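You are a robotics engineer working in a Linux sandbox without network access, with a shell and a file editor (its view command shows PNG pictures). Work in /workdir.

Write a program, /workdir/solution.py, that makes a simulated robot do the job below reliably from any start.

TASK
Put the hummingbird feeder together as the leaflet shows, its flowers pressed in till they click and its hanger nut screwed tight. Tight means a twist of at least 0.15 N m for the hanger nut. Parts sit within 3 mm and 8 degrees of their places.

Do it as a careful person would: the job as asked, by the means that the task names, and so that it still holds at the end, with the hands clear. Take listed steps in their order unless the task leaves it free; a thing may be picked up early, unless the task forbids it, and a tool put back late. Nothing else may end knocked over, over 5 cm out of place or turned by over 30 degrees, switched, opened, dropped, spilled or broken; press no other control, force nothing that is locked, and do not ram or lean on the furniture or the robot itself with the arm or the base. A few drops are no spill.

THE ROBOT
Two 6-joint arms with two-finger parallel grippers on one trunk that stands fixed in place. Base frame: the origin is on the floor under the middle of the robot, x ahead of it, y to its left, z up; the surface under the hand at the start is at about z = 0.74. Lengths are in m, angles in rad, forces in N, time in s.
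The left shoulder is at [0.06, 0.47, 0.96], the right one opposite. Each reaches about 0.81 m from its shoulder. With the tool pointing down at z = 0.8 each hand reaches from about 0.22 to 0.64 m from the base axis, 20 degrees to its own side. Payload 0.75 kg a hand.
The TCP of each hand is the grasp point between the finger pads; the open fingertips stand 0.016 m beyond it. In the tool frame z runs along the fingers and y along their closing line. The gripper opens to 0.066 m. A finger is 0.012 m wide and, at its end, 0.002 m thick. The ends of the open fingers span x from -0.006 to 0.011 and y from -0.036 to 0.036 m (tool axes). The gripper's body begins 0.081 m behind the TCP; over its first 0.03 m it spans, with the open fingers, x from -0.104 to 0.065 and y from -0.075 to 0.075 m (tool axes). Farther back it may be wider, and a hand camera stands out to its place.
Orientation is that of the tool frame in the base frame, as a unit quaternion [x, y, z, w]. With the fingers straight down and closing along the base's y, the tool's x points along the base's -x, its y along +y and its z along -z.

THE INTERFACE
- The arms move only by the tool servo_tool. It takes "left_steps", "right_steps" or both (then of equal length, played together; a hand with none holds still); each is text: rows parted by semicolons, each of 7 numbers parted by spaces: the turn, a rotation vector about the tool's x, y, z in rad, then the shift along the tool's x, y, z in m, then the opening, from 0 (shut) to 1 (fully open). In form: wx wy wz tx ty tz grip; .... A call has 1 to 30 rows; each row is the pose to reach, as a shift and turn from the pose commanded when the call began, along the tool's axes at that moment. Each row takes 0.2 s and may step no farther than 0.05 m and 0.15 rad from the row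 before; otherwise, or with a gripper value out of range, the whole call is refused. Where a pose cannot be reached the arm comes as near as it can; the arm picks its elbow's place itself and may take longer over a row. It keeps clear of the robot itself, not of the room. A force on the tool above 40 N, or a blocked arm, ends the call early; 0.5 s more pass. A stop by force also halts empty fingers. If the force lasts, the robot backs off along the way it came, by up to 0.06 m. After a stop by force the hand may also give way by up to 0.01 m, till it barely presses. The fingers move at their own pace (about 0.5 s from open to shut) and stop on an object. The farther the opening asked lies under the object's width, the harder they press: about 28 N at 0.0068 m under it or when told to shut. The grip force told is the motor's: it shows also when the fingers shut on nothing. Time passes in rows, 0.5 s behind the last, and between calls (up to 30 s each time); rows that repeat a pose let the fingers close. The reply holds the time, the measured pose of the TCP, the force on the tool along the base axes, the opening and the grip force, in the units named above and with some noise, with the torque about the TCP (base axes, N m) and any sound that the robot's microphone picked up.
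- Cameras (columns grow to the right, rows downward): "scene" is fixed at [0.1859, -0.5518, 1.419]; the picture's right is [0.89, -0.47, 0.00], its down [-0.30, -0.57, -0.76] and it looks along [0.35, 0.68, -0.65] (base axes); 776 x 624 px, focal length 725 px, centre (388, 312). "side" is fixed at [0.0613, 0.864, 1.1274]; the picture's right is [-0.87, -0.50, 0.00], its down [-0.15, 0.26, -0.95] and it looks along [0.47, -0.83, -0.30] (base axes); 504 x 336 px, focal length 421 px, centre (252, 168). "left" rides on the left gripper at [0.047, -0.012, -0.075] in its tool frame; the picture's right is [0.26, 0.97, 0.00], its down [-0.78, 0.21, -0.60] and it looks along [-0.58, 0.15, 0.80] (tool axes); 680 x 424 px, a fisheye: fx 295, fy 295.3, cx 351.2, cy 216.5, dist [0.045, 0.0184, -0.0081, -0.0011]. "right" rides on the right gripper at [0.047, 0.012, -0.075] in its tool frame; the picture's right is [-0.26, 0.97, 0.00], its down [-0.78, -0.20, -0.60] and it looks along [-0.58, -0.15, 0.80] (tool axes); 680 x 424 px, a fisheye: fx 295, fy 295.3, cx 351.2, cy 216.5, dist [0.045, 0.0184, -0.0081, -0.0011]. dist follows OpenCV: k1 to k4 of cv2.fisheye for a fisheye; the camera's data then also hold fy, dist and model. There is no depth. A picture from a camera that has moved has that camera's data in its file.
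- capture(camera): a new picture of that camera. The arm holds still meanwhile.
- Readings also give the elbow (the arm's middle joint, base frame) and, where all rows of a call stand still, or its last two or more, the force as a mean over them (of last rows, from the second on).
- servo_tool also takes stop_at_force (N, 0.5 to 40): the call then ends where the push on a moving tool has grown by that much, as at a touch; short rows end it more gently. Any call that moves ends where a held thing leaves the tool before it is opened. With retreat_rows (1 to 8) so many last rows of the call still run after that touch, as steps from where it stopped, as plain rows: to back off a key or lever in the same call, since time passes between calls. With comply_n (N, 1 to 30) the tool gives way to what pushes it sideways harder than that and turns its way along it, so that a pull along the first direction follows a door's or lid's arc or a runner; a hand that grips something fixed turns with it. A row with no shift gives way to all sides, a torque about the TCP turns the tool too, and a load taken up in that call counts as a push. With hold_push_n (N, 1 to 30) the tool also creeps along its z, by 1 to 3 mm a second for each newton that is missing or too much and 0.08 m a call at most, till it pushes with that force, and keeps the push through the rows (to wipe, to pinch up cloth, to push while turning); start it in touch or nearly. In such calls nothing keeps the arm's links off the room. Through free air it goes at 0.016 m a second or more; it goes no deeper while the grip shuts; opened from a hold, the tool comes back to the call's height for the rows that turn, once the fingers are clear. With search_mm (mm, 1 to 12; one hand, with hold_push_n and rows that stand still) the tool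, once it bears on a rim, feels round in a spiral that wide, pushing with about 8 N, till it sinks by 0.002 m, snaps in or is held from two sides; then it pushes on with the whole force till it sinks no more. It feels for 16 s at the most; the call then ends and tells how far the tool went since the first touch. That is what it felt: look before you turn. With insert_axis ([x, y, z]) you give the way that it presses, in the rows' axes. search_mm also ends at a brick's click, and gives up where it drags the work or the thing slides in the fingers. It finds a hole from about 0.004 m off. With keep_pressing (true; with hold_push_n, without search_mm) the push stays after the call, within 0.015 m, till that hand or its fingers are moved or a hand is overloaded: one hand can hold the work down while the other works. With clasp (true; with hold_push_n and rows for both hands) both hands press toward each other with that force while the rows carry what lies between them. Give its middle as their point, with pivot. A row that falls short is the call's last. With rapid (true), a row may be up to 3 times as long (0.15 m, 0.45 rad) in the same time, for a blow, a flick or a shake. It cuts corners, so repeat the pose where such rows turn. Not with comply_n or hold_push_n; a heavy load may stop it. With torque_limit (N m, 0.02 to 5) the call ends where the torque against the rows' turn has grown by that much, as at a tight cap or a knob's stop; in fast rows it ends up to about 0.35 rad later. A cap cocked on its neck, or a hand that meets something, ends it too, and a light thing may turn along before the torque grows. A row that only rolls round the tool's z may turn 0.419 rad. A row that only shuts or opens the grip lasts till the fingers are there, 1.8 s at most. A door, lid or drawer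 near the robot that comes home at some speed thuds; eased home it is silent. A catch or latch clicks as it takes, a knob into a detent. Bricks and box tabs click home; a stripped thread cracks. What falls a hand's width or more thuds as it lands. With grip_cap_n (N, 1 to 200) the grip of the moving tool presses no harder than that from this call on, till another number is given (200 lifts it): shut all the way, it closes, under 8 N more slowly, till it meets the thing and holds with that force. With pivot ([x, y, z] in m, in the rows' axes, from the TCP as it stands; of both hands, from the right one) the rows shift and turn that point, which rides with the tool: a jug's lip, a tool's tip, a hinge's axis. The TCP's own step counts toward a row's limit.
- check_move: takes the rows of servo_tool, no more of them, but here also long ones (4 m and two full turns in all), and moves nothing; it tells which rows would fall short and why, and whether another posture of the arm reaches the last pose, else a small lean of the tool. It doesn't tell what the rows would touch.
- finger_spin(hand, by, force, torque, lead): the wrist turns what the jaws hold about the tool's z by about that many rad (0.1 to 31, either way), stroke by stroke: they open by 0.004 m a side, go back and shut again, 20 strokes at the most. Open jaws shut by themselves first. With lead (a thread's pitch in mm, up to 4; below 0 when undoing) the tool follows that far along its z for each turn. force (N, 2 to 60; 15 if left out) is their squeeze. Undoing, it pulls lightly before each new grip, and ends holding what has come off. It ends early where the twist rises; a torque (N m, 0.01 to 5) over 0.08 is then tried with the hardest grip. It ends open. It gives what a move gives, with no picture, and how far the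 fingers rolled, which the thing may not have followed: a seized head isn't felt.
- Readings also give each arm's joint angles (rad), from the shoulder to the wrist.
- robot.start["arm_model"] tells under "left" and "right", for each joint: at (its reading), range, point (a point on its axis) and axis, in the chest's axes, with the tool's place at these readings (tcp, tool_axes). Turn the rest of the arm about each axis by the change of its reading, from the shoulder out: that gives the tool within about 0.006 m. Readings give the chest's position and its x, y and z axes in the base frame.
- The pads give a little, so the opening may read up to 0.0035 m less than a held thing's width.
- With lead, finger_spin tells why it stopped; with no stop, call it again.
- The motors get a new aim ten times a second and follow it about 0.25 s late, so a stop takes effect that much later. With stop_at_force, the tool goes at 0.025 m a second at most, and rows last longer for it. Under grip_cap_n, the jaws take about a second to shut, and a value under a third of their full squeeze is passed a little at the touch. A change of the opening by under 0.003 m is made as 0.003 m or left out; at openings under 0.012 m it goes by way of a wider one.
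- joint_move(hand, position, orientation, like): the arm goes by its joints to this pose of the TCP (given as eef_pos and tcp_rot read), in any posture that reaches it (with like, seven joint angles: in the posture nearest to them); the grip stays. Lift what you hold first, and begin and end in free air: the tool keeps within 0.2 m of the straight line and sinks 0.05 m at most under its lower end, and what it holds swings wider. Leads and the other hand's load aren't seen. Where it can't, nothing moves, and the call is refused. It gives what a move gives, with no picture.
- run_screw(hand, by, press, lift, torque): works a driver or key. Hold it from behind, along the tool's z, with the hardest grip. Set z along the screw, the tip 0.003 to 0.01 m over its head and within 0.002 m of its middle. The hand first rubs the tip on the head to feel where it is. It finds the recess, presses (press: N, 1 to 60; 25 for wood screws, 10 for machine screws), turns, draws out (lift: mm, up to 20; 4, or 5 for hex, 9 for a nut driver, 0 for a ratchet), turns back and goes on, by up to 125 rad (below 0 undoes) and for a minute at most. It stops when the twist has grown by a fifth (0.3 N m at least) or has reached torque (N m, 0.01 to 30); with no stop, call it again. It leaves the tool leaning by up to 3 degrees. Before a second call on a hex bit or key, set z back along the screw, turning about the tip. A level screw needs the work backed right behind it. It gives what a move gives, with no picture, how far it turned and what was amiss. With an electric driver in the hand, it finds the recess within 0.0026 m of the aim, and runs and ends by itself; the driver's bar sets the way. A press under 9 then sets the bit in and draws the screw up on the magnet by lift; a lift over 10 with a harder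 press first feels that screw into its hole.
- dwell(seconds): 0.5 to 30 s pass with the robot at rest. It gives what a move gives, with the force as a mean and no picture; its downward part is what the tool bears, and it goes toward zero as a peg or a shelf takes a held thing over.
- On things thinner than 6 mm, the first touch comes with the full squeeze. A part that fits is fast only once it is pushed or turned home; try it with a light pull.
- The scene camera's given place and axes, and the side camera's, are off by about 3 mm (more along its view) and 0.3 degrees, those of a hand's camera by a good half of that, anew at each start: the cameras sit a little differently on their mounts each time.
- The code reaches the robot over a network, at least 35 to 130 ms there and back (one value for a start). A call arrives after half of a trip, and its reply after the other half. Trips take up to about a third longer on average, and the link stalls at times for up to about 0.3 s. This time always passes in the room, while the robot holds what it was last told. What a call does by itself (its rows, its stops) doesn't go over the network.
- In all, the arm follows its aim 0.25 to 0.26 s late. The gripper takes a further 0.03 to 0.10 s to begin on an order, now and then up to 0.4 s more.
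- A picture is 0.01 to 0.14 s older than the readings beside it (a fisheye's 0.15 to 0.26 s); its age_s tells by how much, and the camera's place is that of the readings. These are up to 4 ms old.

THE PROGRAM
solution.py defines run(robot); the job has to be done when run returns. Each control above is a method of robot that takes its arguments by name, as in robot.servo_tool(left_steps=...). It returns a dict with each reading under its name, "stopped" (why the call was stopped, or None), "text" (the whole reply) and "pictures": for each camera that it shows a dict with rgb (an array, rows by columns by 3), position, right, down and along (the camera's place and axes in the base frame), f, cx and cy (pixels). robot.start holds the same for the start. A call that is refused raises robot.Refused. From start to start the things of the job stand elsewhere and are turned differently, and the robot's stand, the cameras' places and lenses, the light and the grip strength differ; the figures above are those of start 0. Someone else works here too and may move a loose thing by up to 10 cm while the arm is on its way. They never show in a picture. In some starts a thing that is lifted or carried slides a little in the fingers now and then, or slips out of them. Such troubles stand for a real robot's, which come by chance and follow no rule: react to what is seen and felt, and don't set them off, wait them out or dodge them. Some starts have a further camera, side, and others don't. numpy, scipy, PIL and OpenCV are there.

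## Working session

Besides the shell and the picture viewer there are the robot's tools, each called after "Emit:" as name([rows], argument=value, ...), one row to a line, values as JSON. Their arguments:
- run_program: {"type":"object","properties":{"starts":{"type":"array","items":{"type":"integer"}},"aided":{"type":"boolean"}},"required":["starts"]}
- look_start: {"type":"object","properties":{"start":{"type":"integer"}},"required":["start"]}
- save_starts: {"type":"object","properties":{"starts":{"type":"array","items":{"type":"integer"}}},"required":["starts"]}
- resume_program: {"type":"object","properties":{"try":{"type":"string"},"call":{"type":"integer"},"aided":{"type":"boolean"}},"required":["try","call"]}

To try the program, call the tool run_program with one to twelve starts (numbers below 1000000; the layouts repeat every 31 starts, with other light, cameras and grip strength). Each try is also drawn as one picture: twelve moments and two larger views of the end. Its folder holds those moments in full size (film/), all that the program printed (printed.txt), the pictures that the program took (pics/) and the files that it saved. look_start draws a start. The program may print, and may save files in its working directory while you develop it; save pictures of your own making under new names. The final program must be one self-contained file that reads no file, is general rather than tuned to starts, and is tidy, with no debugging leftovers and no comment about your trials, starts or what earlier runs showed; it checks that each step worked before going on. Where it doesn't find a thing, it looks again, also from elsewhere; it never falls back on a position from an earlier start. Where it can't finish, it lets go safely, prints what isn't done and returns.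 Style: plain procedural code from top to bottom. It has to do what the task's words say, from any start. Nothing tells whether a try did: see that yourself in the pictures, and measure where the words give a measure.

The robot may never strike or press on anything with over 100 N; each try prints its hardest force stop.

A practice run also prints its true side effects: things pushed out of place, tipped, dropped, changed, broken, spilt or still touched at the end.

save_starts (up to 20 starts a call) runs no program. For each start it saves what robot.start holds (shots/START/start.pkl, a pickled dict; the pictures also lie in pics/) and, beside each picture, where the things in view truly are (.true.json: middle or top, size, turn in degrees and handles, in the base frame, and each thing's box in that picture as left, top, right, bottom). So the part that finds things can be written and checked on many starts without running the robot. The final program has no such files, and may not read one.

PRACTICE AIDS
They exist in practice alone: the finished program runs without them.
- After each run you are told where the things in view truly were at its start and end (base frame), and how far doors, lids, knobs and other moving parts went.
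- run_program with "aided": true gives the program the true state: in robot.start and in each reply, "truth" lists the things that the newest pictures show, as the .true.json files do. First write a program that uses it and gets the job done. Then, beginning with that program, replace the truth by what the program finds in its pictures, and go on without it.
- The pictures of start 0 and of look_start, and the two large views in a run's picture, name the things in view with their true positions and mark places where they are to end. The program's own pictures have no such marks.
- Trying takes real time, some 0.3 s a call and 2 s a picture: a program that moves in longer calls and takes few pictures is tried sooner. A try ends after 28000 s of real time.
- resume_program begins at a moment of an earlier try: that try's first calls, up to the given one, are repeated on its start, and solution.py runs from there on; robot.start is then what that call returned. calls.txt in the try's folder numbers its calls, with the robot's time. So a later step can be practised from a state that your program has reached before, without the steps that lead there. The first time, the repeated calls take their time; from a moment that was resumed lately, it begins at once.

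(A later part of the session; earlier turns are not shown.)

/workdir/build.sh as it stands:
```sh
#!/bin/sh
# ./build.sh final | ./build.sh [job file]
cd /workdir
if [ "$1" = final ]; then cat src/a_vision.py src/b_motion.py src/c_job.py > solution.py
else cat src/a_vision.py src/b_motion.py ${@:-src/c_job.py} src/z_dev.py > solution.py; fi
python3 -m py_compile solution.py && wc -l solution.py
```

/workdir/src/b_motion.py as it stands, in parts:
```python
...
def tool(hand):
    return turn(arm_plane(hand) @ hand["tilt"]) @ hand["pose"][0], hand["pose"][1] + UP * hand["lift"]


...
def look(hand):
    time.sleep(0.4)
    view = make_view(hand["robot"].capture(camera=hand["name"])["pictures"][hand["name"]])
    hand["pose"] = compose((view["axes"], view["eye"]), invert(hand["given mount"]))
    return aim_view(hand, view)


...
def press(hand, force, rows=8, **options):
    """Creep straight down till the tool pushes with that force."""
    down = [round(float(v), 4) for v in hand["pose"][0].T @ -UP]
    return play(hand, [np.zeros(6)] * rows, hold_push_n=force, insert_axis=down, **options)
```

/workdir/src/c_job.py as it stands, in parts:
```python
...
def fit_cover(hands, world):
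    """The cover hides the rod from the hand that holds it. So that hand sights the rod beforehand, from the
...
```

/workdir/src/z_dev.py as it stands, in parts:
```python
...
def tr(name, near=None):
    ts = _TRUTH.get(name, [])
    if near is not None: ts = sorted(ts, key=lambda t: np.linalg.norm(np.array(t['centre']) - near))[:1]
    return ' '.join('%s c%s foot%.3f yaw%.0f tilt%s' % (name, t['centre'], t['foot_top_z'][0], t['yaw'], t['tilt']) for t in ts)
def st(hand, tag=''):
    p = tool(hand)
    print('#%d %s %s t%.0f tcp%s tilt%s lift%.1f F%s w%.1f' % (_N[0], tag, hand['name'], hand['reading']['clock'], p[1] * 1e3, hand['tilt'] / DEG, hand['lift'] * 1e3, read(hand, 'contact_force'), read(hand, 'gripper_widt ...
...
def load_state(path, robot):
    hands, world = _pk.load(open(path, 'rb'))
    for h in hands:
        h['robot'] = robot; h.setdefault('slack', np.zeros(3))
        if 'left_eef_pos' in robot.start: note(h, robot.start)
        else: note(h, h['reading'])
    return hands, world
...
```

```bash
cd /workdir && cat src/c_job.py
```

```text
def roll(hand, angle, step, **options):
    """Turn the tool about its own axis; a positive angle is clockwise from above."""
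    count = int(abs(angle) / step) + 1
    return play(hand, [[0, 0, angle * min(k / count, 1), 0, 0, 0] for k in range(1, min(count + 1, 30) + 1)], **options)


def let_go(hand, opening):
    """Take the push off, so that the fingers don't drop, and open them."""
    press(hand, 1, 5)
    play(hand, [np.concatenate([np.zeros(3), hand["pose"][0].T @ UP * 0.003])])
    set_grip(hand, opening)


def rise(hand, by):
    return move(hand, shifted(tool(hand), UP * by), 0.012)


def park(hand):
    goal = tool_at([0.28, 0.42 * hand["side"], 1.0], 0.0, 0.0)
    if np.linalg.norm(tool(hand)[1] - goal[1]) > 0.04:
        travel(hand, goal, CLEAR)


def choose_hand(hands, point):
    """The hand that is nearer to the point. The other one gets out of the way."""
    near, far = sorted(hands, key=lambda hand: flat_distance(point, hand["shoulder"]))
    park(far)
    return near


# ---------------------------------------------------------------- finding the parts

def foot_height(world, kind):
    return TABLE + {"flower": SLOT_FLOOR, "cover": COVER_SEAT * world["covered"]}.get(kind, 0.0)


def look_alikes(world, kind):
    """Places where a patch of that part's colour is something else."""
    return [(world["cover"][1], RADIUS["cover"])] if kind in ("flower", "cup", "nut") and "cover" in world else []


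def guesses(hands, world, kind):
    """Where the part may stand: where it was last seen, then what the fixed camera shows, then what the hands find."""
    z, avoid = foot_height(world, kind), look_alikes(world, kind)
    last = world.get(kind, level_pose([0.45, 0.0, z]))
    if kind in world:
        yield last
    scene = make_view(hands[0]["robot"].capture(camera="scene")["pictures"]["scene"])
    result = find(scene, kind, z, (0.002, 0.001), last[1], avoid=avoid)
    if result:
        yield levelled(result)
    spots = [np.array([x, y, TABLE]) for x in (0.3, 0.45, 0.6) for y in (-0.3, -0.1, 0.1, 0.35)]
    for spot in sorted(spots, key=lambda spot: flat_distance(spot, last[1])):
        hand = choose_hand(hands, spot)
        travel(hand, view_pose(hand, spot, 0.22), CLEAR)
        result = find(look(hand), kind, z, (0.02, 0.005), last[1], avoid=avoid)
        if result:
            yield levelled(result)


def locate(hands, world, kind):
    """Bring a hand over a standing part. Gives the hand and the part's pose as that hand sees it."""
    z = foot_height(world, kind)
    for guess in guesses(hands, world, kind):
        hand, pose = None, guess
        for _ in range(3):
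            aim = pose[1] * [1, 1, 0] + UP * z
            hand = choose_hand(hands, aim)
            hand["grip"] = 1.0
            travel(hand, view_pose(hand, aim), CLEAR)
            pose = sight(hand, kind, (pose[0], aim), avoid=look_alikes(world, kind))
            if pose is None:
                break
            if flat_distance(pose[1], aim) < 0.06:
                world[kind] = pose[0], pose[1] * [1, 1, 0] + UP * z
                return hand, pose
    raise Unfinished(f"the {kind} was not found standing on the table")


def survey(hands, world):
    """Calibrate both hand cameras and get a first idea of where the parts are."""
    for hand in hands:
        travel(hand, tool_at([0.33, 0.02 + 0.24 * hand["side"], 0.99], 0.0, 0.0), CLEAR)
        calibrate_mount(hand, look(hand))
    scene = make_view(hands[0]["robot"].capture(camera="scene")["pictures"]["scene"])
    for kind in ("cover", "dish", "holder", "cup", "nut"):
        result = find(scene, kind, TABLE, (0.002, 0.001), avoid=look_alikes(world, kind))
        if result:
            world[kind] = levelled(result)
    locate(hands, world, "holder")
    ends = place(world["holder"], [[k * SLOT_PITCH, 0, SLOT_FLOOR] for k in (-2, 2)])
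    world["flower"] = level_pose(max(ends, key=lambda end: end[1]))


def choose_site(hands, world):
    """A free place for the feeder that both hands reach with ease."""
    grid = np.stack(np.meshgrid(np.arange(0.30, 0.46, 0.005), np.arange(-0.01, 0.25, 0.005), [TABLE]), -1).reshape(-1, 3)
    things = [*place(world["holder"], segment([-0.11, 0, 0], [0.11, 0, 0], 12)[0])]
    things += [world[kind][1] for kind in ("cup", "nut") if kind in world]
    room = flat_distance(grid[:, None], np.array(things)).min(1)
    if "cover" in world:
        room = np.minimum(room, flat_distance(grid, world["cover"][1]) - 0.06)
    return grid[np.argmin(flat_distance(grid, hands[1]["shoulder"]) + 5 * np.maximum(0, 0.15 - room))]


# ---------------------------------------------------------------- picking up and putting down

def is_holding(hand):
    return hand["grip"] == 0 and read(hand, "gripper_width") > 0.002


def plan_grasp(hand, kind, part, target):
    """The tool's axes for a grasp that is easy both at the part and at its target."""
    options = []
    for tilt in np.arange(0, 41, 2.5) * DEG:
        there = min(strain(hand, tool_at(target, outward(hand, target) + yaw, tilt)) for yaw in (0.5, 0.9))
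        for yaw in np.arange(-60, 61, 10) * DEG:
            pose = tool_at(part[1] + UP * GRASP_HEIGHT[kind], outward(hand, part[1]) + yaw, tilt)
            cost = strain(hand, pose) + there + 4 * (tilt - GRASP_TILT[kind]) ** 2 + 0.2 * (yaw - 0.3 * hand["side"]) ** 2
            if kind == "nut":
                cost += 2 * max(0.0, abs(pose[0][:, 1] @ part[0][:, 0]) - 0.3) ** 2
            options.append((cost, pose[0]))
    return min(options, key=lambda option: option[0])[1]


def reach(hand, kind, part, axes):
    """Bring the open fingers round the part, looking at each step. Gives its pose, or None if it has gone."""
    def grasp_pose(back):
        return axes, part[1] + UP * GRASP_HEIGHT[kind] - axes @ (PINCH + UP * back)

    hand["grip"] = OPENING[kind] / 0.066
    move(hand, grasp_pose(0.075), 0.02)
    for back in (0.028, 0.0, 0.0):
        seen = sight(hand, kind, part, within=0.02)
        if seen is None or flat_distance(seen[1], part[1]) > 0.025:
            return None
        part = seen
        if back:
            move(hand, grasp_pose(back), 0.015, 1)
        elif not descend(hand, grasp_pose(0.0), PINCH, 0.0015):
            return None
    return part


def refit(hand, kind, view=None):
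    """Measure how the part lies in the fingers, in which it may have slid. Tells whether it was recognised."""
    view = look(hand) if view is None else view
    shape = "free flower" if kind == "flower" else kind
    now = tool(hand)
    guess, pivot = compose(now, hand["held"]), place(now, PINCH)
    best = fit(view, shape, guess, (0.03, 0.1, 0.003, 0.002), (10, 6, 4, 3, 2, 2), pivot)
    if best["score"] < 0.6:
        for angle in (0.0, -0.2, 0.2):
            swing = turn(now[0][:, 1] * angle)
            start = swing @ guess[0], pivot + swing @ (guess[1] - pivot)
            other = fit(view, shape, start, (0.12, 0.2, 0.008, 0.008), (22, 16, 10, 6, 4, 3, 2, 2), pivot)
            best = other if other["score"] > best["score"] + 0.08 else best
    if best["score"] > 0.4:
        hand["held"] = compose(invert(now), best["pose"])
    return best["score"] > 0.4


def pick(hands, world, kind, target):
    """Find the part and lift it. Gives the hand that holds it."""
    for _ in range(5):
        hand, part = locate(hands, world, kind)
        part = reach(hand, kind, part, plan_grasp(hand, kind, part, target))
        if part is not None:
            hand["held"] = compose(invert(tool(hand)), part)
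            hand["held"][1][1] -= place(hand["held"], UP * GRASP_HEIGHT[kind])[1]
            width = set_grip(hand, 0.0)
            if abs(width - WIDTH[kind]) < 0.15 * WIDTH[kind] + 0.002:
                rise(hand, 0.035)
                if is_holding(hand):
                    refit(hand, kind)
                    return hand
            set_grip(hand, OPENING[kind])
        move(hand, shifted(tool(hand), tool(hand)[0][:, 2] * -0.05), 0.015)
    raise Unfinished(f"the {kind} could not be picked up")


def held_pose(hand):
    return compose(tool(hand), hand["held"])


def holding_at(hand, position, yaw):
    """The tool's pose that has the held part level at that position."""
    return compose(level_pose(position, yaw), invert(hand["held"]))


def plan_yaw(hand, position, yaws=np.arange(0, 360, 10) * DEG):
    """Of the part's possible yaws at that position, the one that is easiest for the arm."""
    def cost(yaw):
        pose = holding_at(hand, position, yaw)
        return strain(hand, pose) + 0.3 * wrap(bearing(-pose[0][:, 0]) - outward(hand, position) - 0.4 * hand["side"]) ** 2
    return min(yaws, key=cost)


def carry(hand, position, yaw, clearance):
    """Take the held part to the position, with its foot that far over the table on the way."""
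    pose = holding_at(hand, position, yaw)
    travel(hand, pose, TABLE + clearance + pose[1][2] - position[2])
    return is_holding(hand)


def sink(hand, force=3):
    """Let the held part creep down till it rests. Gives the height of its foot."""
    for _ in range(8):
        before = hand["pose"][1][2]
        press(hand, force, 10)
        if before - hand["pose"][1][2] < 0.006 or not is_holding(hand):
            break
    return held_pose(hand)[1][2]


def put_down(hand, position, clearance):
    yaw = plan_yaw(hand, position)
    if carry(hand, position + UP * 0.02, yaw, clearance):
        descend(hand, holding_at(hand, position + UP * 0.008, yaw), hand["held"][1], 0.004)
        sink(hand)
    let_go(hand, 0.066)
    rise(hand, 0.05)


def lower_onto(hand, seat, yaw, touch):
    """Lower the held part to just over the height at which it would touch if it missed, then let it sink.

    Tells whether it has gone in.
    """
    above = seat + UP * (touch + 0.003)
    descend(hand, holding_at(hand, above, yaw), hand["held"][1], 0.0008)
    height = sink(hand) - seat[2]
    return is_holding(hand) and -0.008 < height < min(0.6 * touch, 0.012)


def misses(hand, size):
    """Sideways offsets for one try after the other."""
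    return np.array([[0, 0, 0], [0, 0, 0], [1, 0, 0], [-1, 0, 0], [0, 1, 0], [0, -1, 0]]) @ arm_plane(hand).T * size


# ---------------------------------------------------------------- the steps of the leaflet

def bring_dish(hands, world):
    """Stand the dish where both hands can work on it."""
    for _ in range(4):
        site = choose_site(hands, world)
        if "dish" in world and flat_distance(world["dish"][1], site) < 0.02:
            hand, dish = locate(hands, world, "dish")
            if flat_distance(dish[1], site) < 0.025:
                return
        hand = pick(hands, world, "dish", site + UP * GRASP_HEIGHT["dish"])
        put_down(hand, site, 0.06)
        world["dish"] = level_pose(site)
    raise Unfinished("the dish could not be brought within reach")


def fit_cover(hands, world):
    """The cover hides the rod from the hand that holds it. So that hand sights the rod beforehand, from the
    very pose it will come back to, and the other hand watches that the dish stays where it is."""
    left, right = hands
    for _ in range(4):
        bring_dish(hands, world)
        touch = ROD_TOP - COVER_SEAT - 0.0067
        park(right)
        facing = outward(left, world["dish"][1]) + 0.4
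        travel(left, tool_at(world["dish"][1] + UP * 0.135, facing, 0.0), CLEAR)
        dish = sight(left, "dish", world["dish"])
        if dish is None:
            continue
        sighted = left["tilt"], left["lift"]
        seat = dish[1] + UP * COVER_SEAT
        hand = pick(hands, world, "cover", seat + UP * 0.1)
        source = world["cover"][1]
        hand["tilt"], hand["lift"] = sighted
        yaw = min(np.arange(0, 360, 2) * DEG, key=lambda yaw: abs(wrap(bearing(-holding_at(hand, seat, yaw)[0][:, 0]) - facing)))
        if not carry(hand, seat + UP * (touch + 0.045), yaw, 0.13):
            continue
        side = heading(outward(right, seat) + 0.25)
        travel(right, tool_at(dish[1] - 0.2 * side + UP * 0.18, bearing(side), 0.3), CLEAR)
        watched = sight(right, "dish", dish)
        park(right)
        if watched is not None and flat_distance(watched[1], dish[1]) < 0.025:
            for offset in misses(hand, 0.005)[1:]:
                refit(hand, "cover")
                if lower_onto(hand, seat + offset, yaw, touch):
                    world["cover"], world["covered"] = level_pose(seat, yaw), True
                    let_go(hand, 0.066)
                    rise(hand, 0.075)
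                    return
                if not is_holding(hand):
                    break
                move(hand, holding_at(hand, seat + UP * (touch + 0.025), yaw), 0.01)
        if is_holding(hand):
            put_down(hand, source, 0.13)
    raise Unfinished("the cover is not on the rod")


def seat_of(world, kind, port):
    """The position of a seated part's foot, and the yaws that it may have there."""
    cover = world["cover"]
    if kind == "flower":
        yaws = bearing(cover[0][:, 0]) + np.arange(5) * FIFTH
        return place(cover, heading(port * FIFTH) * PORT_RADIUS + UP * SEAT[kind]), yaws
    return cover[1] + UP * SEAT[kind], np.arange(0, 360, 10) * DEG


def see_feeder(hand, world, view):
    """Update the cover's pose from the view, keeping its ports' numbers."""
    cover = sight(hand, "cover", world["cover"], without(view, "yellow"))
    if cover is not None:
        before = bearing(world["cover"][0][:, 0])
        world["cover"] = level_pose(cover[1], before + wrap(bearing(cover[0][:, 0]) - before, FIFTH))
        aim_view(hand, view)
    return cover is not None


def insert(hand, world, kind, port=0):
    """Bring the held part to its place on the cover and let it sink in. Tells whether it went in."""
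    touch = TOUCH[kind] - SEAT[kind]
    seat, yaws = seat_of(world, kind, port)
    yaw = plan_yaw(hand, seat, yaws)
    heights = [TABLE + 0.13 - seat[2], touch + 0.025]
    for offset in misses(hand, 0.0025):
        for height in heights:
            seat, yaws = seat_of(world, kind, port)
            yaw = min(yaws, key=lambda other: abs(wrap(other - yaw)))
            if not carry(hand, seat + UP * height, yaw, 0.13 if flat_distance(held_pose(hand)[1], seat) > 0.03 else 0.0):
                return False
            view = look(hand)
            if not see_feeder(hand, world, view):
                return False
            refit(hand, kind, view)
        seat, yaws = seat_of(world, kind, port)
        yaw = min(yaws, key=lambda other: abs(wrap(other - yaw)))
        if lower_onto(hand, seat + offset, yaw, touch):
            return True
        heights = heights[-1:]
    return False


def fit_flowers(hands, world):
    ports = sorted(range(5), key=lambda port: -flat_distance(seat_of(world, "flower", port)[0], hands[1]["shoulder"]))
    for port in ports:
        for _ in range(3):
            hand = pick(hands, world, "flower", seat_of(world, "flower", port)[0] + UP * GRASP_HEIGHT["flower"])
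            if insert(hand, world, "flower", port):
                break
            if is_holding(hand):
                raise Unfinished("a flower would not go into its port")
        else:
            raise Unfinished("a flower keeps slipping")
        clicked = any(has_clicked(press(hand, force, 10)) for force in (17, 22, 28))
        let_go(hand, OPENING["flower"])
        rise(hand, 0.04)
        if not clicked:
            raise Unfinished("a flower did not click")


def has_clicked(reply):
    return "snap" in reply["text"] or "click" in reply["text"]


def fit_on_rod(hands, world, kind):
    for _ in range(3):
        hand = pick(hands, world, kind, seat_of(world, kind, 0)[0] + UP * GRASP_HEIGHT[kind])
        if insert(hand, world, kind):
            let_go(hand, 0.066 if kind == "cup" else 0.045)
            rise(hand, 0.06)
            return
        if is_holding(hand):
            break
    raise Unfinished(f"the {kind} is not on the rod")


def screw_nut(hands, world):
    """Run the nut down in half turns, then tighten it while pushing the feeder onto the table."""
    hand = choose_hand(hands, world["cover"][1])
    grasp = UP * 0.0195
    facing = outward(hand, world["cover"][1])
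    nut = level_pose(seat_of(world, "nut", 0)[0])
    hand["grip"] = 0.045 / 0.066
    travel(hand, tool_at(nut[1] + UP * 0.06, facing, 0.0, grasp), CLEAR + 0.03)
    view = look(hand)
    see_feeder(hand, world, view)
    nut = levelled(fit_any_yaw(view, "nut", level_pose(seat_of(world, "nut", 0)[0]), (0.001, 0.3, 0.003, 0.003)))
    yaw = facing + wrap(bearing(nut[0][:, 0]) - facing - 0.5, np.pi) + 0.5
    move(hand, tool_at(nut[1] + UP * 0.055, yaw, 0.0, grasp))
    descend(hand, tool_at(nut[1], yaw, 0.0, grasp), grasp, 0.0015)
    for stroke in range(30):
        result = fit(look(hand), "nut", nut, (0.001, 0.3, 0.004, 0.002), (14, 10, 6, 4, 3, 2, 2))
        if result["score"] > 0.4:
            nut = levelled(result)
        goal = tool_at(nut[1], yaw, 0.0, grasp)
        for _ in range(2):
            if np.linalg.norm(tool(hand)[1] - goal[1]) > 0.0017:
                move(hand, goal, 0.005, 1)
        set_grip(hand, 0.0)
        hand["held"] = compose(invert(tool(hand)), nut)
        hand["held"][1][1] = 0.0
        angle = wrap(yaw - facing) + np.pi / 2
        if stroke < 10:
            reply = roll(hand, angle, 0.35, hold_push_n=2, torque_limit=0.25)
        else:
            press(hand, 22, 6)
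            reply = roll(hand, angle, 0.11, hold_push_n=22, torque_limit=0.25)
        nut = held_pose(hand)
        let_go(hand, 0.042)
        if stroke >= 10 and reply["stopped"]:
            rise(hand, 0.07)
            return
        yaw = facing + np.pi / 2
        roll(hand, wrap(bearing(-tool(hand)[0][:, 0]) - facing) - np.pi / 2, 0.35)
    raise Unfinished("the nut is not tight")


def run(robot):
    hands = [make_hand(robot, name) for name in ("left", "right")]
    world = {"covered": False}
    try:
        survey(hands, world)
        fit_cover(hands, world)
        fit_flowers(hands, world)
        fit_on_rod(hands, world, "cup")
        fit_on_rod(hands, world, "nut")
        screw_nut(hands, world)
        print("The feeder is put together.")
    except Unfinished as trouble:
        print("Not done:", trouble)
    for hand in hands:
        park(hand)
```

```bash
cd /workdir && cat src/z_dev.py && ls tools exp runs
```

```text
# ================================================================ DEV ONLY
import pickle as _pk, time as _time, traceback as _tb
np.set_printoptions(precision=1, suppress=True, linewidth=170)
_LOG, _VIEWS, _TRUTH = [], [], {}
_N = [0]
class _Proxy:
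    def __init__(s, r): s._r = r; s.start = r.start; s.Refused = r.Refused; s._note('start', {}, r.start)
    def _note(s, k, a, d):
        for c, p in d.get('pictures', {}).items(): p['tag'] = '%03d_%s' % (_N[0], c)
        e = {x: v for x, v in d.items() if x != 'pictures'}
        e['pics'] = {c: {x: v for x, v in p.items() if x != 'rgb'} for c, p in d.get('pictures', {}).items()}
        _LOG.append((k, a, e))
        if d.get('truth'):
            _TRUTH.clear()
            for t in d['truth']: _TRUTH.setdefault(t['name'], []).append(t)
        extra = [l for l in d.get('text', '').split('\n') if not l.startswith(('clock', 'left_', 'right_', 'chest', 'truth')) and 'joints allow' not in l]
        if k not in ('start', 'capture') and (d.get('stopped') or any(extra)): print('   [%d %s] %s' % (_N[0], k, ' | '.join(extra)[:400]))
    def __getattr__(s, k):
        def f(**a):
            d = getattr(s._r, k)(**a); _N[0] += 1; s._note(k, a, d); return d
        return f
_make_view, _fit = make_view, fit
def make_view(picture):
    v = _make_view(picture); v['dev'] = {'rgb': picture['rgb'], 'tag': picture.get('tag'), 'fits': {}}; _VIEWS.append(v['dev']); return v
def fit(view, kind, guess, *a, **k):
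    r = _fit(view, kind, guess, *a, **k)
    fits = view['dev']['fits']; uv0 = pixels(view, r['pose'][1]); key = (kind, int(uv0[0] // 60), int(uv0[1] // 60)) if kind == 'flower' else kind
    if key not in fits or fits[key]['score'] < r['score'] + 0.03:
        pts, ac, off, found, shown = measure_edges(view, kind, r['pose'], 2)
        fits[key] = {'score': r['score'], 'uv': pixels(view, pts), 'ok': found & (abs(off) < 1), 'shown': shown, 'kind': kind, 'pose': r['pose'], 'cam': (view['axes'], view['eye'])}
    return r
def tr(name, near=None):
    ts = _TRUTH.get(name, [])
    if near is not None: ts = sorted(ts, key=lambda t: np.linalg.norm(np.array(t['centre']) - near))[:1]
    return ' '.join('%s c%s foot%.3f yaw%.0f tilt%s' % (name, t['centre'], t['foot_top_z'][0], t['yaw'], t['tilt']) for t in ts)
def st(hand, tag=''):
    p = tool(hand)
    print('#%d %s %s t%.0f tcp%s tilt%s lift%.1f F%s w%.1f' % (_N[0], tag, hand['name'], hand['reading']['clock'], p[1] * 1e3, hand['tilt'] / DEG, hand['lift'] * 1e3, read(hand, 'contact_force'), read(hand, 'gripper_width') * 1e3))
def save_state(name, hands, world):
    _pk.dump(([{k: v for k, v in h.items() if k != 'robot'} for h in hands], world), open(name + '.pkl', 'wb')); print('== state', name, 'at call', _N[0])
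def load_state(path, robot):
    hands, world = _pk.load(open(path, 'rb'))
    for h in hands:
        h['robot'] = robot; h.setdefault('slack', np.zeros(3))
        if 'left_eef_pos' in robot.start: note(h, robot.start)
        else: note(h, h['reading'])
    return hands, world
_NAMES = {'dish': 'feeder dish', 'cover': 'feeder cover', 'cup': 'ant moat cup', 'nut': 'hanger nut', 'flower': 'flower port', 'holder': 'flower holder'}
_KIND = [None]
def _true(kind, near):
    ts = sorted(_TRUTH.get(_NAMES[kind], []), key=lambda t: np.linalg.norm(np.array(t['centre']) - near))
    return ts[0] if ts else None
def _tstr(kind, near):
    t = _true(kind, near)
    return 'true none' if not t else 'true %s tilt%s' % (np.array([*t['centre'][:2], t['foot_top_z'][0]]) * 1e3, t['tilt'])
def _wrap(name, after, before=None):
    if name not in globals(): return
    f = globals()[name]
    def g(*a, **k):
        if before: before(*a, **k)
        r = f(*a, **k); after(r, *a, **k); return r
    globals()[name] = g
def _score(kind):
    return ' '.join('%.2f' % f['score'] for f in _VIEWS[-1]['fits'].values() if f['kind'].endswith(kind))
def _rel(hand, kind, seat):
    """estimated and true offset of the held part from its seat, in the arm's plane"""
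    p = held_pose(hand); A = arm_plane(hand); t = _true(kind, p[1]); c = _true('dish' if kind == 'cover' else 'cover', seat)
    s = 'est %s tilt %.1f' % ((p[1] - seat) @ A * 1e3, lean(p[0][:, 2]) / DEG)
    if t and c:
        q = np.array(c['centre'])
        if kind == 'flower': q = min(q + heading((c['yaw'] - 18) * DEG + np.arange(5) * FIFTH) * PORT_RADIUS, key=lambda x: flat_distance(x, t['centre']))
        d = np.array(t['centre']) - q; d[2] = t['foot_top_z'][0] - seat[2]
        s += ' true %s tilt %s ERR %s %s' % (d @ A * 1e3, t['tilt'], kind, (p[1] - seat - d) @ A * 1e3)
    return s
_wrap('locate', lambda r, hands, world, kind: print('#%d locate %s %s %s sc %s %s' % (_N[0], kind, r[0]['name'], r[1][1] * 1e3, _score(kind), _tstr(kind, r[1][1]))))
_wrap('reach', lambda r, hand, kind, part, axes: print('#%d  reach %s tilt %.0f %s sc %s' % (_N[0], kind, lean(-axes[:, 2]) / DEG, 'FAILED' if r is None else place(invert(tool(hand)), r[1] + UP * GRASP_HEIGHT[kind]) * 1e3, _score(kind))))
def _refit_before(hand, kind, view=None): hand['dev held'] = hand['held']; _KIND[0] = kind
_wrap('refit', lambda r, hand, kind, view=None: print('#%d  refit %s w%.1f %s d%s rot%s sc %s / cover %s' % (_N[0], kind, read(hand, 'gripper_width') * 1e3, r, (hand['held'][1] - hand['dev held'][1]) * 1e3, turn_vector(hand['held'][0] @ hand['dev held'][0].T) / DEG, _score(kind), _score('cover'))), _refit_before)
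_wrap('lower_onto', lambda r, hand, seat, yaw, touch: print('#%d  lowered %s %s end %s' % (_N[0], _KIND[0], r, (held_pose(hand)[1] - seat) @ arm_plane(hand) * 1e3)), lambda hand, seat, yaw, touch: print('#%d  hover %s' % (_N[0], _rel(hand, _KIND[0], seat))))
def _roll_after(r, hand, angle, step, **o):
    if o: print('#%d  roll %.2f j7 %.2f z%.1f Fz %.1f Tz %.2f w%.1f sc %s %s yaw %s' % (_N[0], angle, read(hand, 'joint angles')[6], tool(hand)[1][2] * 1e3, read(hand, 'contact_force')[2], read(hand, 'torque')[2], read(hand, 'gripper_width') * 1e3, _score('nut'), _tstr('nut', tool(hand)[1]), [(_true(k, 0) or {}).get('yaw') for k in ('nut', 'cover')]))
_wrap('roll', _roll_after)
for _n in ('survey', 'fit_cover', 'fit_flowers', 'fit_on_rod', 'screw_nut'):
    _wrap(_n, lambda r, hands, world, *a, _n=_n: (world.__setitem__('dev stage', _n + ''.join(a)), save_state(_n + ''.join(a), hands, world)))
_run = run
def run(robot):
    try: _run(_Proxy(robot))
    except Exception: print(_tb.format_exc())
    _pk.dump(_LOG, open('log.pkl', 'wb'))
    _pk.dump([{k: v for k, v in d.items() if k != 'rgb'} for d in _VIEWS], open('fits.pkl', 'wb'))
exp:
e1.py
e10.py
e11.py
e12.py
e13.py
e14.py
e2.py
e3.py
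e4.py
e5.py
e6.py
e7.py
e8.py
e9.py
lib0.py
lib1.py

runs:
003_start0
004_start0
005_start0
006_start0
007_start0
008_start0
009_start0
010_start0
011_start0
012_start0
013_start0
014_start0
015_start0
016_start0
017_start0
017_start1
017_start2
018_start0
019_start0
020_start0

tools:
an2.py
cal.py
cal_cn.py
cal_cover.py
cal_dish.py
cal_finger.py
cal_flower.py
cal_flower2.py
cal_scale.py
cal_show.py
ch.py
dump.py
fric.py
grid.py
kin.py
lag.py
mont.py
ov.py
plot.py
rng.py
summ.py
t_find.py
t_scene.py
vis.py
```

```bash
cd /workdir && cat runs/020_start0/printed.txt | cut -c1-200 | head -120; ls runs/020_start0; cat tools/dump.py tools/ov.py
```

```text
#8 locate holder right [ 475.1 -157.6  738.1] sc 0.65 true [ 479. -155.  740.] tilt0
== state survey at call 8
#14 locate dish left [536.9 101.9 740. ] sc 0.96 true [535.  95. 740.] tilt0
#23  reach dish tilt 15 [ 2.4 -1.3  8.4] sc 0.83
#26  refit dish w4.7 True d[-0.4  0.3 -0.5] rot[ 0.  0. -0.] sc 0.53 / cover 
#42 locate dish right [298.4 -18.9 740. ] sc 0.93 true [298. -15. 740.] tilt0
#50 locate cover left [421.5 372.1 740. ] sc 0.92 true [420. 371. 740.] tilt0
#59  reach cover tilt 0 [4.  1.5 5.7] sc 0.77
#62  refit cover w28.9 True d[-1.1  0.3 -0.2] rot[ 0.1 -0.6  0.3] sc 0.76 / cover 0.76
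#68  refit cover w28.9 True d[ 0.  -0.1  0. ] rot[-0.   0.   0.1] sc 0.70 / cover 0.70
#68  hover est [ -0.7   2.6 103.3] tilt 2.2 true [-0.4  1.3 99. ] tilt 2 ERR cover [-0.3  1.2  4.3]
#75  lowered cover True end [3.4 1.7 0.3]
== state fit_cover at call 79
#83 locate flower right [478.3 -62.  747.1] sc 0.91 true [483. -61. 749.] tilt0
#91  reach flower tilt 10 [-0.7 -0.4  7.3] sc 0.71
#94  refit flower w21.5 True d[ 0.2  0.2 -0.3] rot[0.  1.7 7.7] sc 0.73 / cover 
#97  refit flower w21.5 True d[-0.1 -0.   0.2] rot[0.2 0.  0.4] sc 0.75 / cover 0.72
#99  refit flower w21.5 True d[ 0.2  0.  -0.3] rot[0.1 0.1 0.2] sc 0.77 / cover 0.70
#99  hover est [ 2.5  3.1 37.4] tilt 0.7 true [ 2.1  3.1 36. ] tilt 3 ERR flower [ 0.4 -0.   1.4]
#106  lowered flower True end [1.3 0.2 1.2]
   [107 servo_tool] heard: snap
#114 locate flower right [ 479.5 -114.5  749. ] sc 0.05 0.28 0.93 true [ 478. -112.  749.] tilt0
#123  reach flower tilt 8 [2.8 1.  6.9] sc 0.77
#126  refit flower w21.5 True d[-1.   0.1 -0.6] rot[-1.9  0.5 -4.7] sc 0.64 / cover 
#129  refit flower w21.5 True d[ 0.   1.1 -0.3] rot[-3.5 -1.2 -1.1] sc 0.71 / cover 0.78
#131  refit flower w21.5 True d[ 0.6  0.  -1.4] rot[-0.1  0.2 -0.8] sc 0.71 / cover 0.72
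#131  hover est [ 0.1 -0.4 34.1] tilt 0.0 true [ 1.2 -3.8 29. ] tilt 6 ERR flower [-1.2  3.4  5.1]
#137  lowered flower True end [-0.1  2.3  4. ]
   [138 servo_tool] heard: snap
#145 locate flower right [ 478.2 -164.7  749.3] sc 0.90 true [ 475. -163.  749.] tilt0
#152  reach flower tilt 8 [1.7 0.4 5.1] sc 0.74
#155  refit flower w21.1 True d[ 0.2 -0.2 -0.6] rot[-0.3  1.  -1.8] sc 0.68 / cover 
#158  refit flower w21.1 True d[-0.3  0.4  0.5] rot[-1.4  0.  -0.3] sc 0.69 / cover 0.75
#160  refit flower w21.1 True d[ 0.7  0.2 -0.9] rot[-0.4  0.4 -0.3] sc 0.71 / cover 0.57
#160  hover est [ 3.2  0.5 36.7] tilt 1.2 true [ 4.4  0.3 34. ] tilt 2 ERR flower [-1.2  0.2  2.7]
#165  lowered flower True end [-0.2 -0.   2.5]
   [166 servo_tool] heard: snap
#173 locate flower right [ 474.2 -213.6  748.7] sc 0.16 0.90 true [ 472. -211.  749.] tilt0
#181  reach flower tilt 8 [ 4.  -0.1  9.2] sc 0.77
#184  refit flower w22.6 True d[ 0.3  0.5 -0.1] rot[-2.4  1.8 -1.4] sc 0.76 / cover 
#187  refit flower w22.6 True d[ 0.2  0.4 -0.2] rot[-0.8  0.2 -0.8] sc 0.74 / cover 0.77
#189  refit flower w22.6 True d[ 0.2  0.1 -0.8] rot[-0.  -0.2  0.7] sc 0.72 / cover 0.63
#189  hover est [ 1.   2.  33.6] tilt 0.1 true [ 1.3 -1.8 30. ] tilt 4 ERR flower [-0.3  3.8  3.6]
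#194  lowered flower False end [ 0.4  0.6 10. ]
#196  refit flower w22.6 True d[ 0.  -0.1 -0.1] rot[ 0.3 -0.1 -0.4] sc 0.69 / cover 0.60
#196  hover est [-2.2 -0.  25.1] tilt 1.2 true [-1.3 -3.6 21. ] tilt 4 ERR flower [-0.9  3.6  4.1]
#207  lowered flower False end [ 1.3  0.6 10.6]
#209  refit flower w22.6 True d[-0.1 -0.  -0.2] rot[-0.  -0.4  0.5] sc 0.76 / cover 0.59
#209  hover est [-5.7  1.2 27.7] tilt 0.7 true [-1.8 -2.6 24. ] tilt 4 ERR flower [-4.   3.8  3.7]
#216  lowered flower False end [ 0.6 -0.6 11.1]
#218  refit flower w22.6 True d[0.1 0.1 0. ] rot[-0.2  0.1 -0.2] sc 0.73 / cover 0.63
#218  hover est [-0.2 -2.5 29.8] tilt 0.4 true [-0.5 -3.2 26. ] tilt 3 ERR flower [0.3 0.7 3.8]
#226  lowered flower True end [-0.1 -0.1  3.3]
   [227 servo_tool] heard: snap
#234 locate flower right [ 470.1 -261.3  750. ] sc 0.29 0.91 true [ 468. -259.  749.] tilt0
#241  reach flower tilt 8 [0.7 2.4 3.8] sc 0.74
#244  refit flower w20.7 True d[ 0.6 -0.  -0.8] rot[-1.4  1.5 -0.9] sc 0.65 / cover 
#247  refit flower w20.7 True d[ 0.3  0.4 -0.5] rot[-1.4  0.  -0.6] sc 0.62 / cover 0.66
#249  refit flower w20.7 True d[ 0.1 -0.  -0.3] rot[0.8 0.2 2. ] sc 0.66 / cover 0.53
#249  hover est [ 2.7 -0.1 33.9] tilt 0.1 true [ 4.2 -0.8 30. ] tilt 4 ERR flower [-1.5  0.6  3.9]
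#253  lowered flower False end [1.6 0.6 9.2]
#255  refit flower w20.7 True d[ 0.1  0.1 -0.3] rot[-0.4 -0.2 -1.7] sc 0.70 / cover 0.54
#255  hover est [-2.3 -0.7 26.7] tilt 0.7 true [-1.  -1.3 24. ] tilt 4 ERR flower [-1.4  0.6  2.7]
#261  lowered flower False end [ 0.2 -0.4  9.1]
Not done: a flower would not go into its port
calls.txt
film
film.png
fit_cover.pkl
fits.pkl
log.pkl
pics
printed.txt
solution.py
survey.pkl
# dump.py run from to : readings and truth per call
import sys,glob,pickle,numpy as np
np.set_printoptions(precision=1,suppress=True,linewidth=200)
run=glob.glob('/workdir/runs/%s*'%sys.argv[1])[0]; L=pickle.load(open(run+'/log.pkl','rb')); V={v['tag']:v for v in pickle.load(open(run+'/fits.pkl','rb'))}
h=sys.argv[4] if len(sys.argv)>4 else 'right'; names=sys.argv[5:] or ['cover','flower']
for i in range(int(sys.argv[2]),min(int(sys.argv[3])+1,len(L))):
    k,a,e=L[i]
    if h+'_eef_pos' in e:
        p=np.array(e[h+'_eef_pos']); rows=a.get(h+'_steps','').split(';')
        print(i,k[:5],'t%.1f'%e['clock'],p*1e3,'F',np.array(e[h+'_contact_force']),'w%.1f'%(e[h+'_gripper_width']*1e3),'rows',len(rows),np.array(rows[-1].split(),float)[3:6]*1e3 if rows[0] else '',{x:y for x,y in a.items() if 'steps' not in x and x!='insert_axis'},e['stopped'] or '')
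    elif k=='capture':
        print(i,'pic',end=' ')
        for n in names:
            T=sorted([t for t in e.get('truth',[]) if n in t['name'] and 'holder' not in t['name']],key=lambda t:-t['centre'][2])
            for t in T[:1]: print(n,np.array(t['centre'])*1e3,'yaw',t['yaw'],'tilt',t['tilt'],end=' | ')
        for c,pc in e['pics'].items():
            for f in V.get(pc['tag'],{'fits':{}})['fits'].values():
                if f['score']>.4: print('fit',f['kind'],f['pose'][1]*1e3,'ax',f['pose'][0][:2,2]*57.3,'yaw %.1f'%(np.degrees(np.arctan2(f['pose'][0][1,0],f['pose'][0][0,0]))),end=' | ')
        print()
# ov.py run out cols scale crop|- tag-prefixes...   draws fits over the run's pictures
import sys,glob,pickle,cv2,numpy as np,os
run=glob.glob('/workdir/runs/%s*'%sys.argv[1])[0]; out,cols,scale,crop=sys.argv[2],int(sys.argv[3]),float(sys.argv[4]),sys.argv[5]
V=pickle.load(open(run+'/fits.pkl','rb')); files=sorted(glob.glob(run+'/pics/*.png')); L=pickle.load(open(run+'/log.pkl','rb'))
tags=[p['tag'] for k,a,e in L if k!='start' for p in e['pics'].values()]
files=[f for f in files if not os.path.basename(f).startswith('000_')][-len(tags):]
F=dict(zip(tags,files)); ims=[]
want=[int(w) for w in sys.argv[6:]]
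for t in tags:
    if want and int(t[:3]) not in want: continue
    im=cv2.imread(F[t]); x0,y0,x1,y1=(0,0,im.shape[1],im.shape[0]) if crop=='-' else map(int,crop.split(','))
    im=cv2.resize(im[y0:y1,x0:x1],None,fx=scale,fy=scale,interpolation=cv2.INTER_CUBIC if scale>1 else cv2.INTER_AREA); txt=t
    for v in V:
        if v['tag']!=t: continue
        for f in v['fits'].values():
            txt+=' %s %.2f'%(f['kind'],f['score'])
            for uv,ok,sh in zip(f['uv'],f['ok'],f['shown']):
                p=(uv-[x0,y0]+.5)*scale-.5
                if sh and abs(p).max()<5000: cv2.circle(im,tuple(int(x) for x in np.round(p*16)),16,(0,255,0) if ok else (255,0,0),-1,cv2.LINE_AA,4)
    cv2.putText(im,txt,(3,14),0,0.45,(255,0,255),1); ims.append(im)
H=max(i.shape[0] for i in ims);W=max(i.shape[1] for i in ims)
ims=[cv2.copyMakeBorder(i,0,H-i.shape[0],0,W-i.shape[1],0) for i in ims]
while len(ims)%cols: ims.append(np.zeros_like(ims[0]))
cv2.imwrite(out,np.vstack([np.hstack(ims[i:i+cols]) for i in range(0,len(ims),cols)])); print(tags if not want else '')
```

View /workdir/start0/pics/000_scene.png

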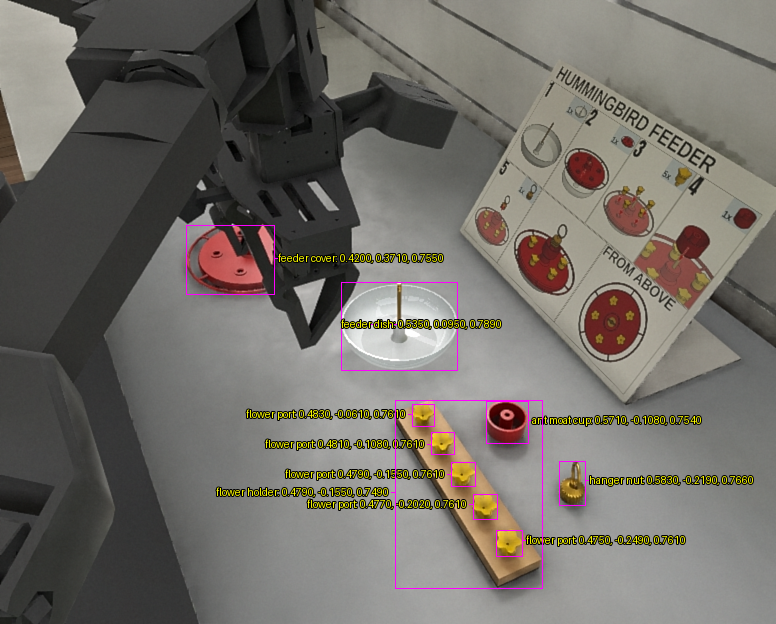

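```bash
cd /workdir && cat > exp/e15.py <<'EOF'


def run(robot):
    hands, world = load_state('/workdir/runs/020_start0/fit_cover.pkl', robot)
    hand = hands[1]; hand['grip'] = 0.0
    st(hand, 'start'); look(hand); print(tr('flower port', tool(hand)[1]), tr('feeder cover'))
    r = press(hand, 17, 5, search_mm=5)
    print(r['text'][-500:] if 'truth' not in r['text'] else '')
    st(hand, 'searched'); look(hand); print(tr('flower port', tool(hand)[1]), tr('feeder cover'))
    r = press(hand, 17, 10)
    st(hand, 'pressed'); look(hand); print(tr('flower port', tool(hand)[1]), tr('feeder cover'))
EOF
./build.sh src/c_job.py exp/e15.py; sed -n 188,197p runs/020_start0/calls.txt | cut -c1-150
```

```text
1162 solution.py
188 261.7 s servo_tool
189 262.1 s capture
190 264.8 s servo_tool
191 265.7 s servo_tool
192 266.7 s servo_tool
193 267.6 s servo_tool
194 270.2 s servo_tool
195 271.0 s servo_tool
196 271.4 s capture
197 273.2 s servo_tool
```

Emit:
resume_program(try="020_start0", call=194, aided=true)

```text
start 0: the program ran to its end; ended at 277 s after 5 calls; force stops 0; side effects: hb flower is still touched; picture: runs/021_start0/film.png
truly, at the start (base frame, m): feeder dish middle [0.535, 0.095, 0.789], turned -121.0 degrees; feeder cover middle [0.42, 0.371, 0.755], turned -109.0 degrees; ant moat cup middle [0.571, -0.108, 0.754], turned -122.0 degrees; flower port middle [0.483, -0.061, 0.761], turned -92.0 degrees; flower port middle [0.481, -0.108, 0.761], turned -92.0 degrees; flower port middle [0.479, -0.155, 0.761], turned -92.0 degrees; flower port middle [0.477, -0.202, 0.761], turned -92.0 degrees; flower port middle [0.475, -0.249, 0.761], turned -92.0 degrees; hanger nut middle [0.583, -0.219, 0.766], turned -119.0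 degrees; flower holder middle [0.479, -0.155, 0.749], turned -92.0 degrees
truly, at the end (base frame, m): feeder dish middle [0.307, -0.006, 0.789], turned -129.0 degrees; feeder cover middle [0.307, -0.006, 0.782], turned -153.0 degrees; ant moat cup middle [0.571, -0.108, 0.754], turned -122.0 degrees; flower port middle [0.345, 0.033, 0.784], turned -81.0 degrees; flower port middle [0.283, 0.042, 0.784], turned -85.0 degrees; flower port middle [0.356, -0.03, 0.784], turned -83.0 degrees; flower port middle [0.254, -0.014, 0.784], turned -83.0 degrees; flower port middle [0.468, -0.259, 0.761], turned -92.0 degrees; hanger nut middle [0.583, -0.219, 0.766], turned -119.0 degrees; flower holder middle [0.471, -0.166, 0.749], turned -92.0 degrees
#0 start right t270 tcp[252.3 -28.1 810.9] tilt[ 0.8 -0.2  0. ] lift1.5 F[-0.9  0.2  6.6] w22.6
flower port c[0.25, -0.024, 0.792] foot0.779 yaw-83 tilt3 feeder cover c[0.302, -0.015, 0.782] foot0.767 yaw-153 tilt0
   [2 servo_tool] the right tool went since the first touch: [0.0018, 0.0033, -0.0075] | heard: snap | stopped in row 5 (right hand): it sank and bears again, or is held from two sides; the commanded pose is now the measured one
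ipper_force: 27.6
right_joint angles: [1.22, 0.623, 0.0, 1.55, -0.19, 0.904, 0.967]
right_elbow: [0.1369, -0.2598, 1.1689]
right joints allow a turn about the tool's z of: [2.094, -4.014]
the right tool went since the first touch: [0.0018, 0.0033, -0.0075]
chest position: [-0.0002, 0.0002, 0.9602]
chest axes: [[1.0, 0.0, 0.0], [0.0, 1.0, 0.0], [0.0, 0.0, 1.0]]
heard: snap
stopped in row 5 (right hand): it sank and bears again, or is held from two sides; the commanded pose is now the measured one
#2 searched right t274 tcp[254.5 -24.6 803.2] tilt[ 0.8 -0.2  0. ] lift1.5 F[-0.6 -0.4  2.2] w22.6
flower port c[0.251, -0.02, 0.784] foot0.771 yaw-83 tilt2 feeder cover c[0.305, -0.011, 0.782] foot0.767 yaw-153 tilt0
#4 pressed right t277 tcp[257.7 -19.2 803.1] tilt[ 0.8 -0.2  0. ] lift1.5 F[-2.8 -7.4 18.2] w22.6
flower port c[0.254, -0.014, 0.784] foot0.772 yaw-83 tilt0 feeder cover c[0.307, -0.006, 0.782] foot0.767 yaw-153 tilt0
```

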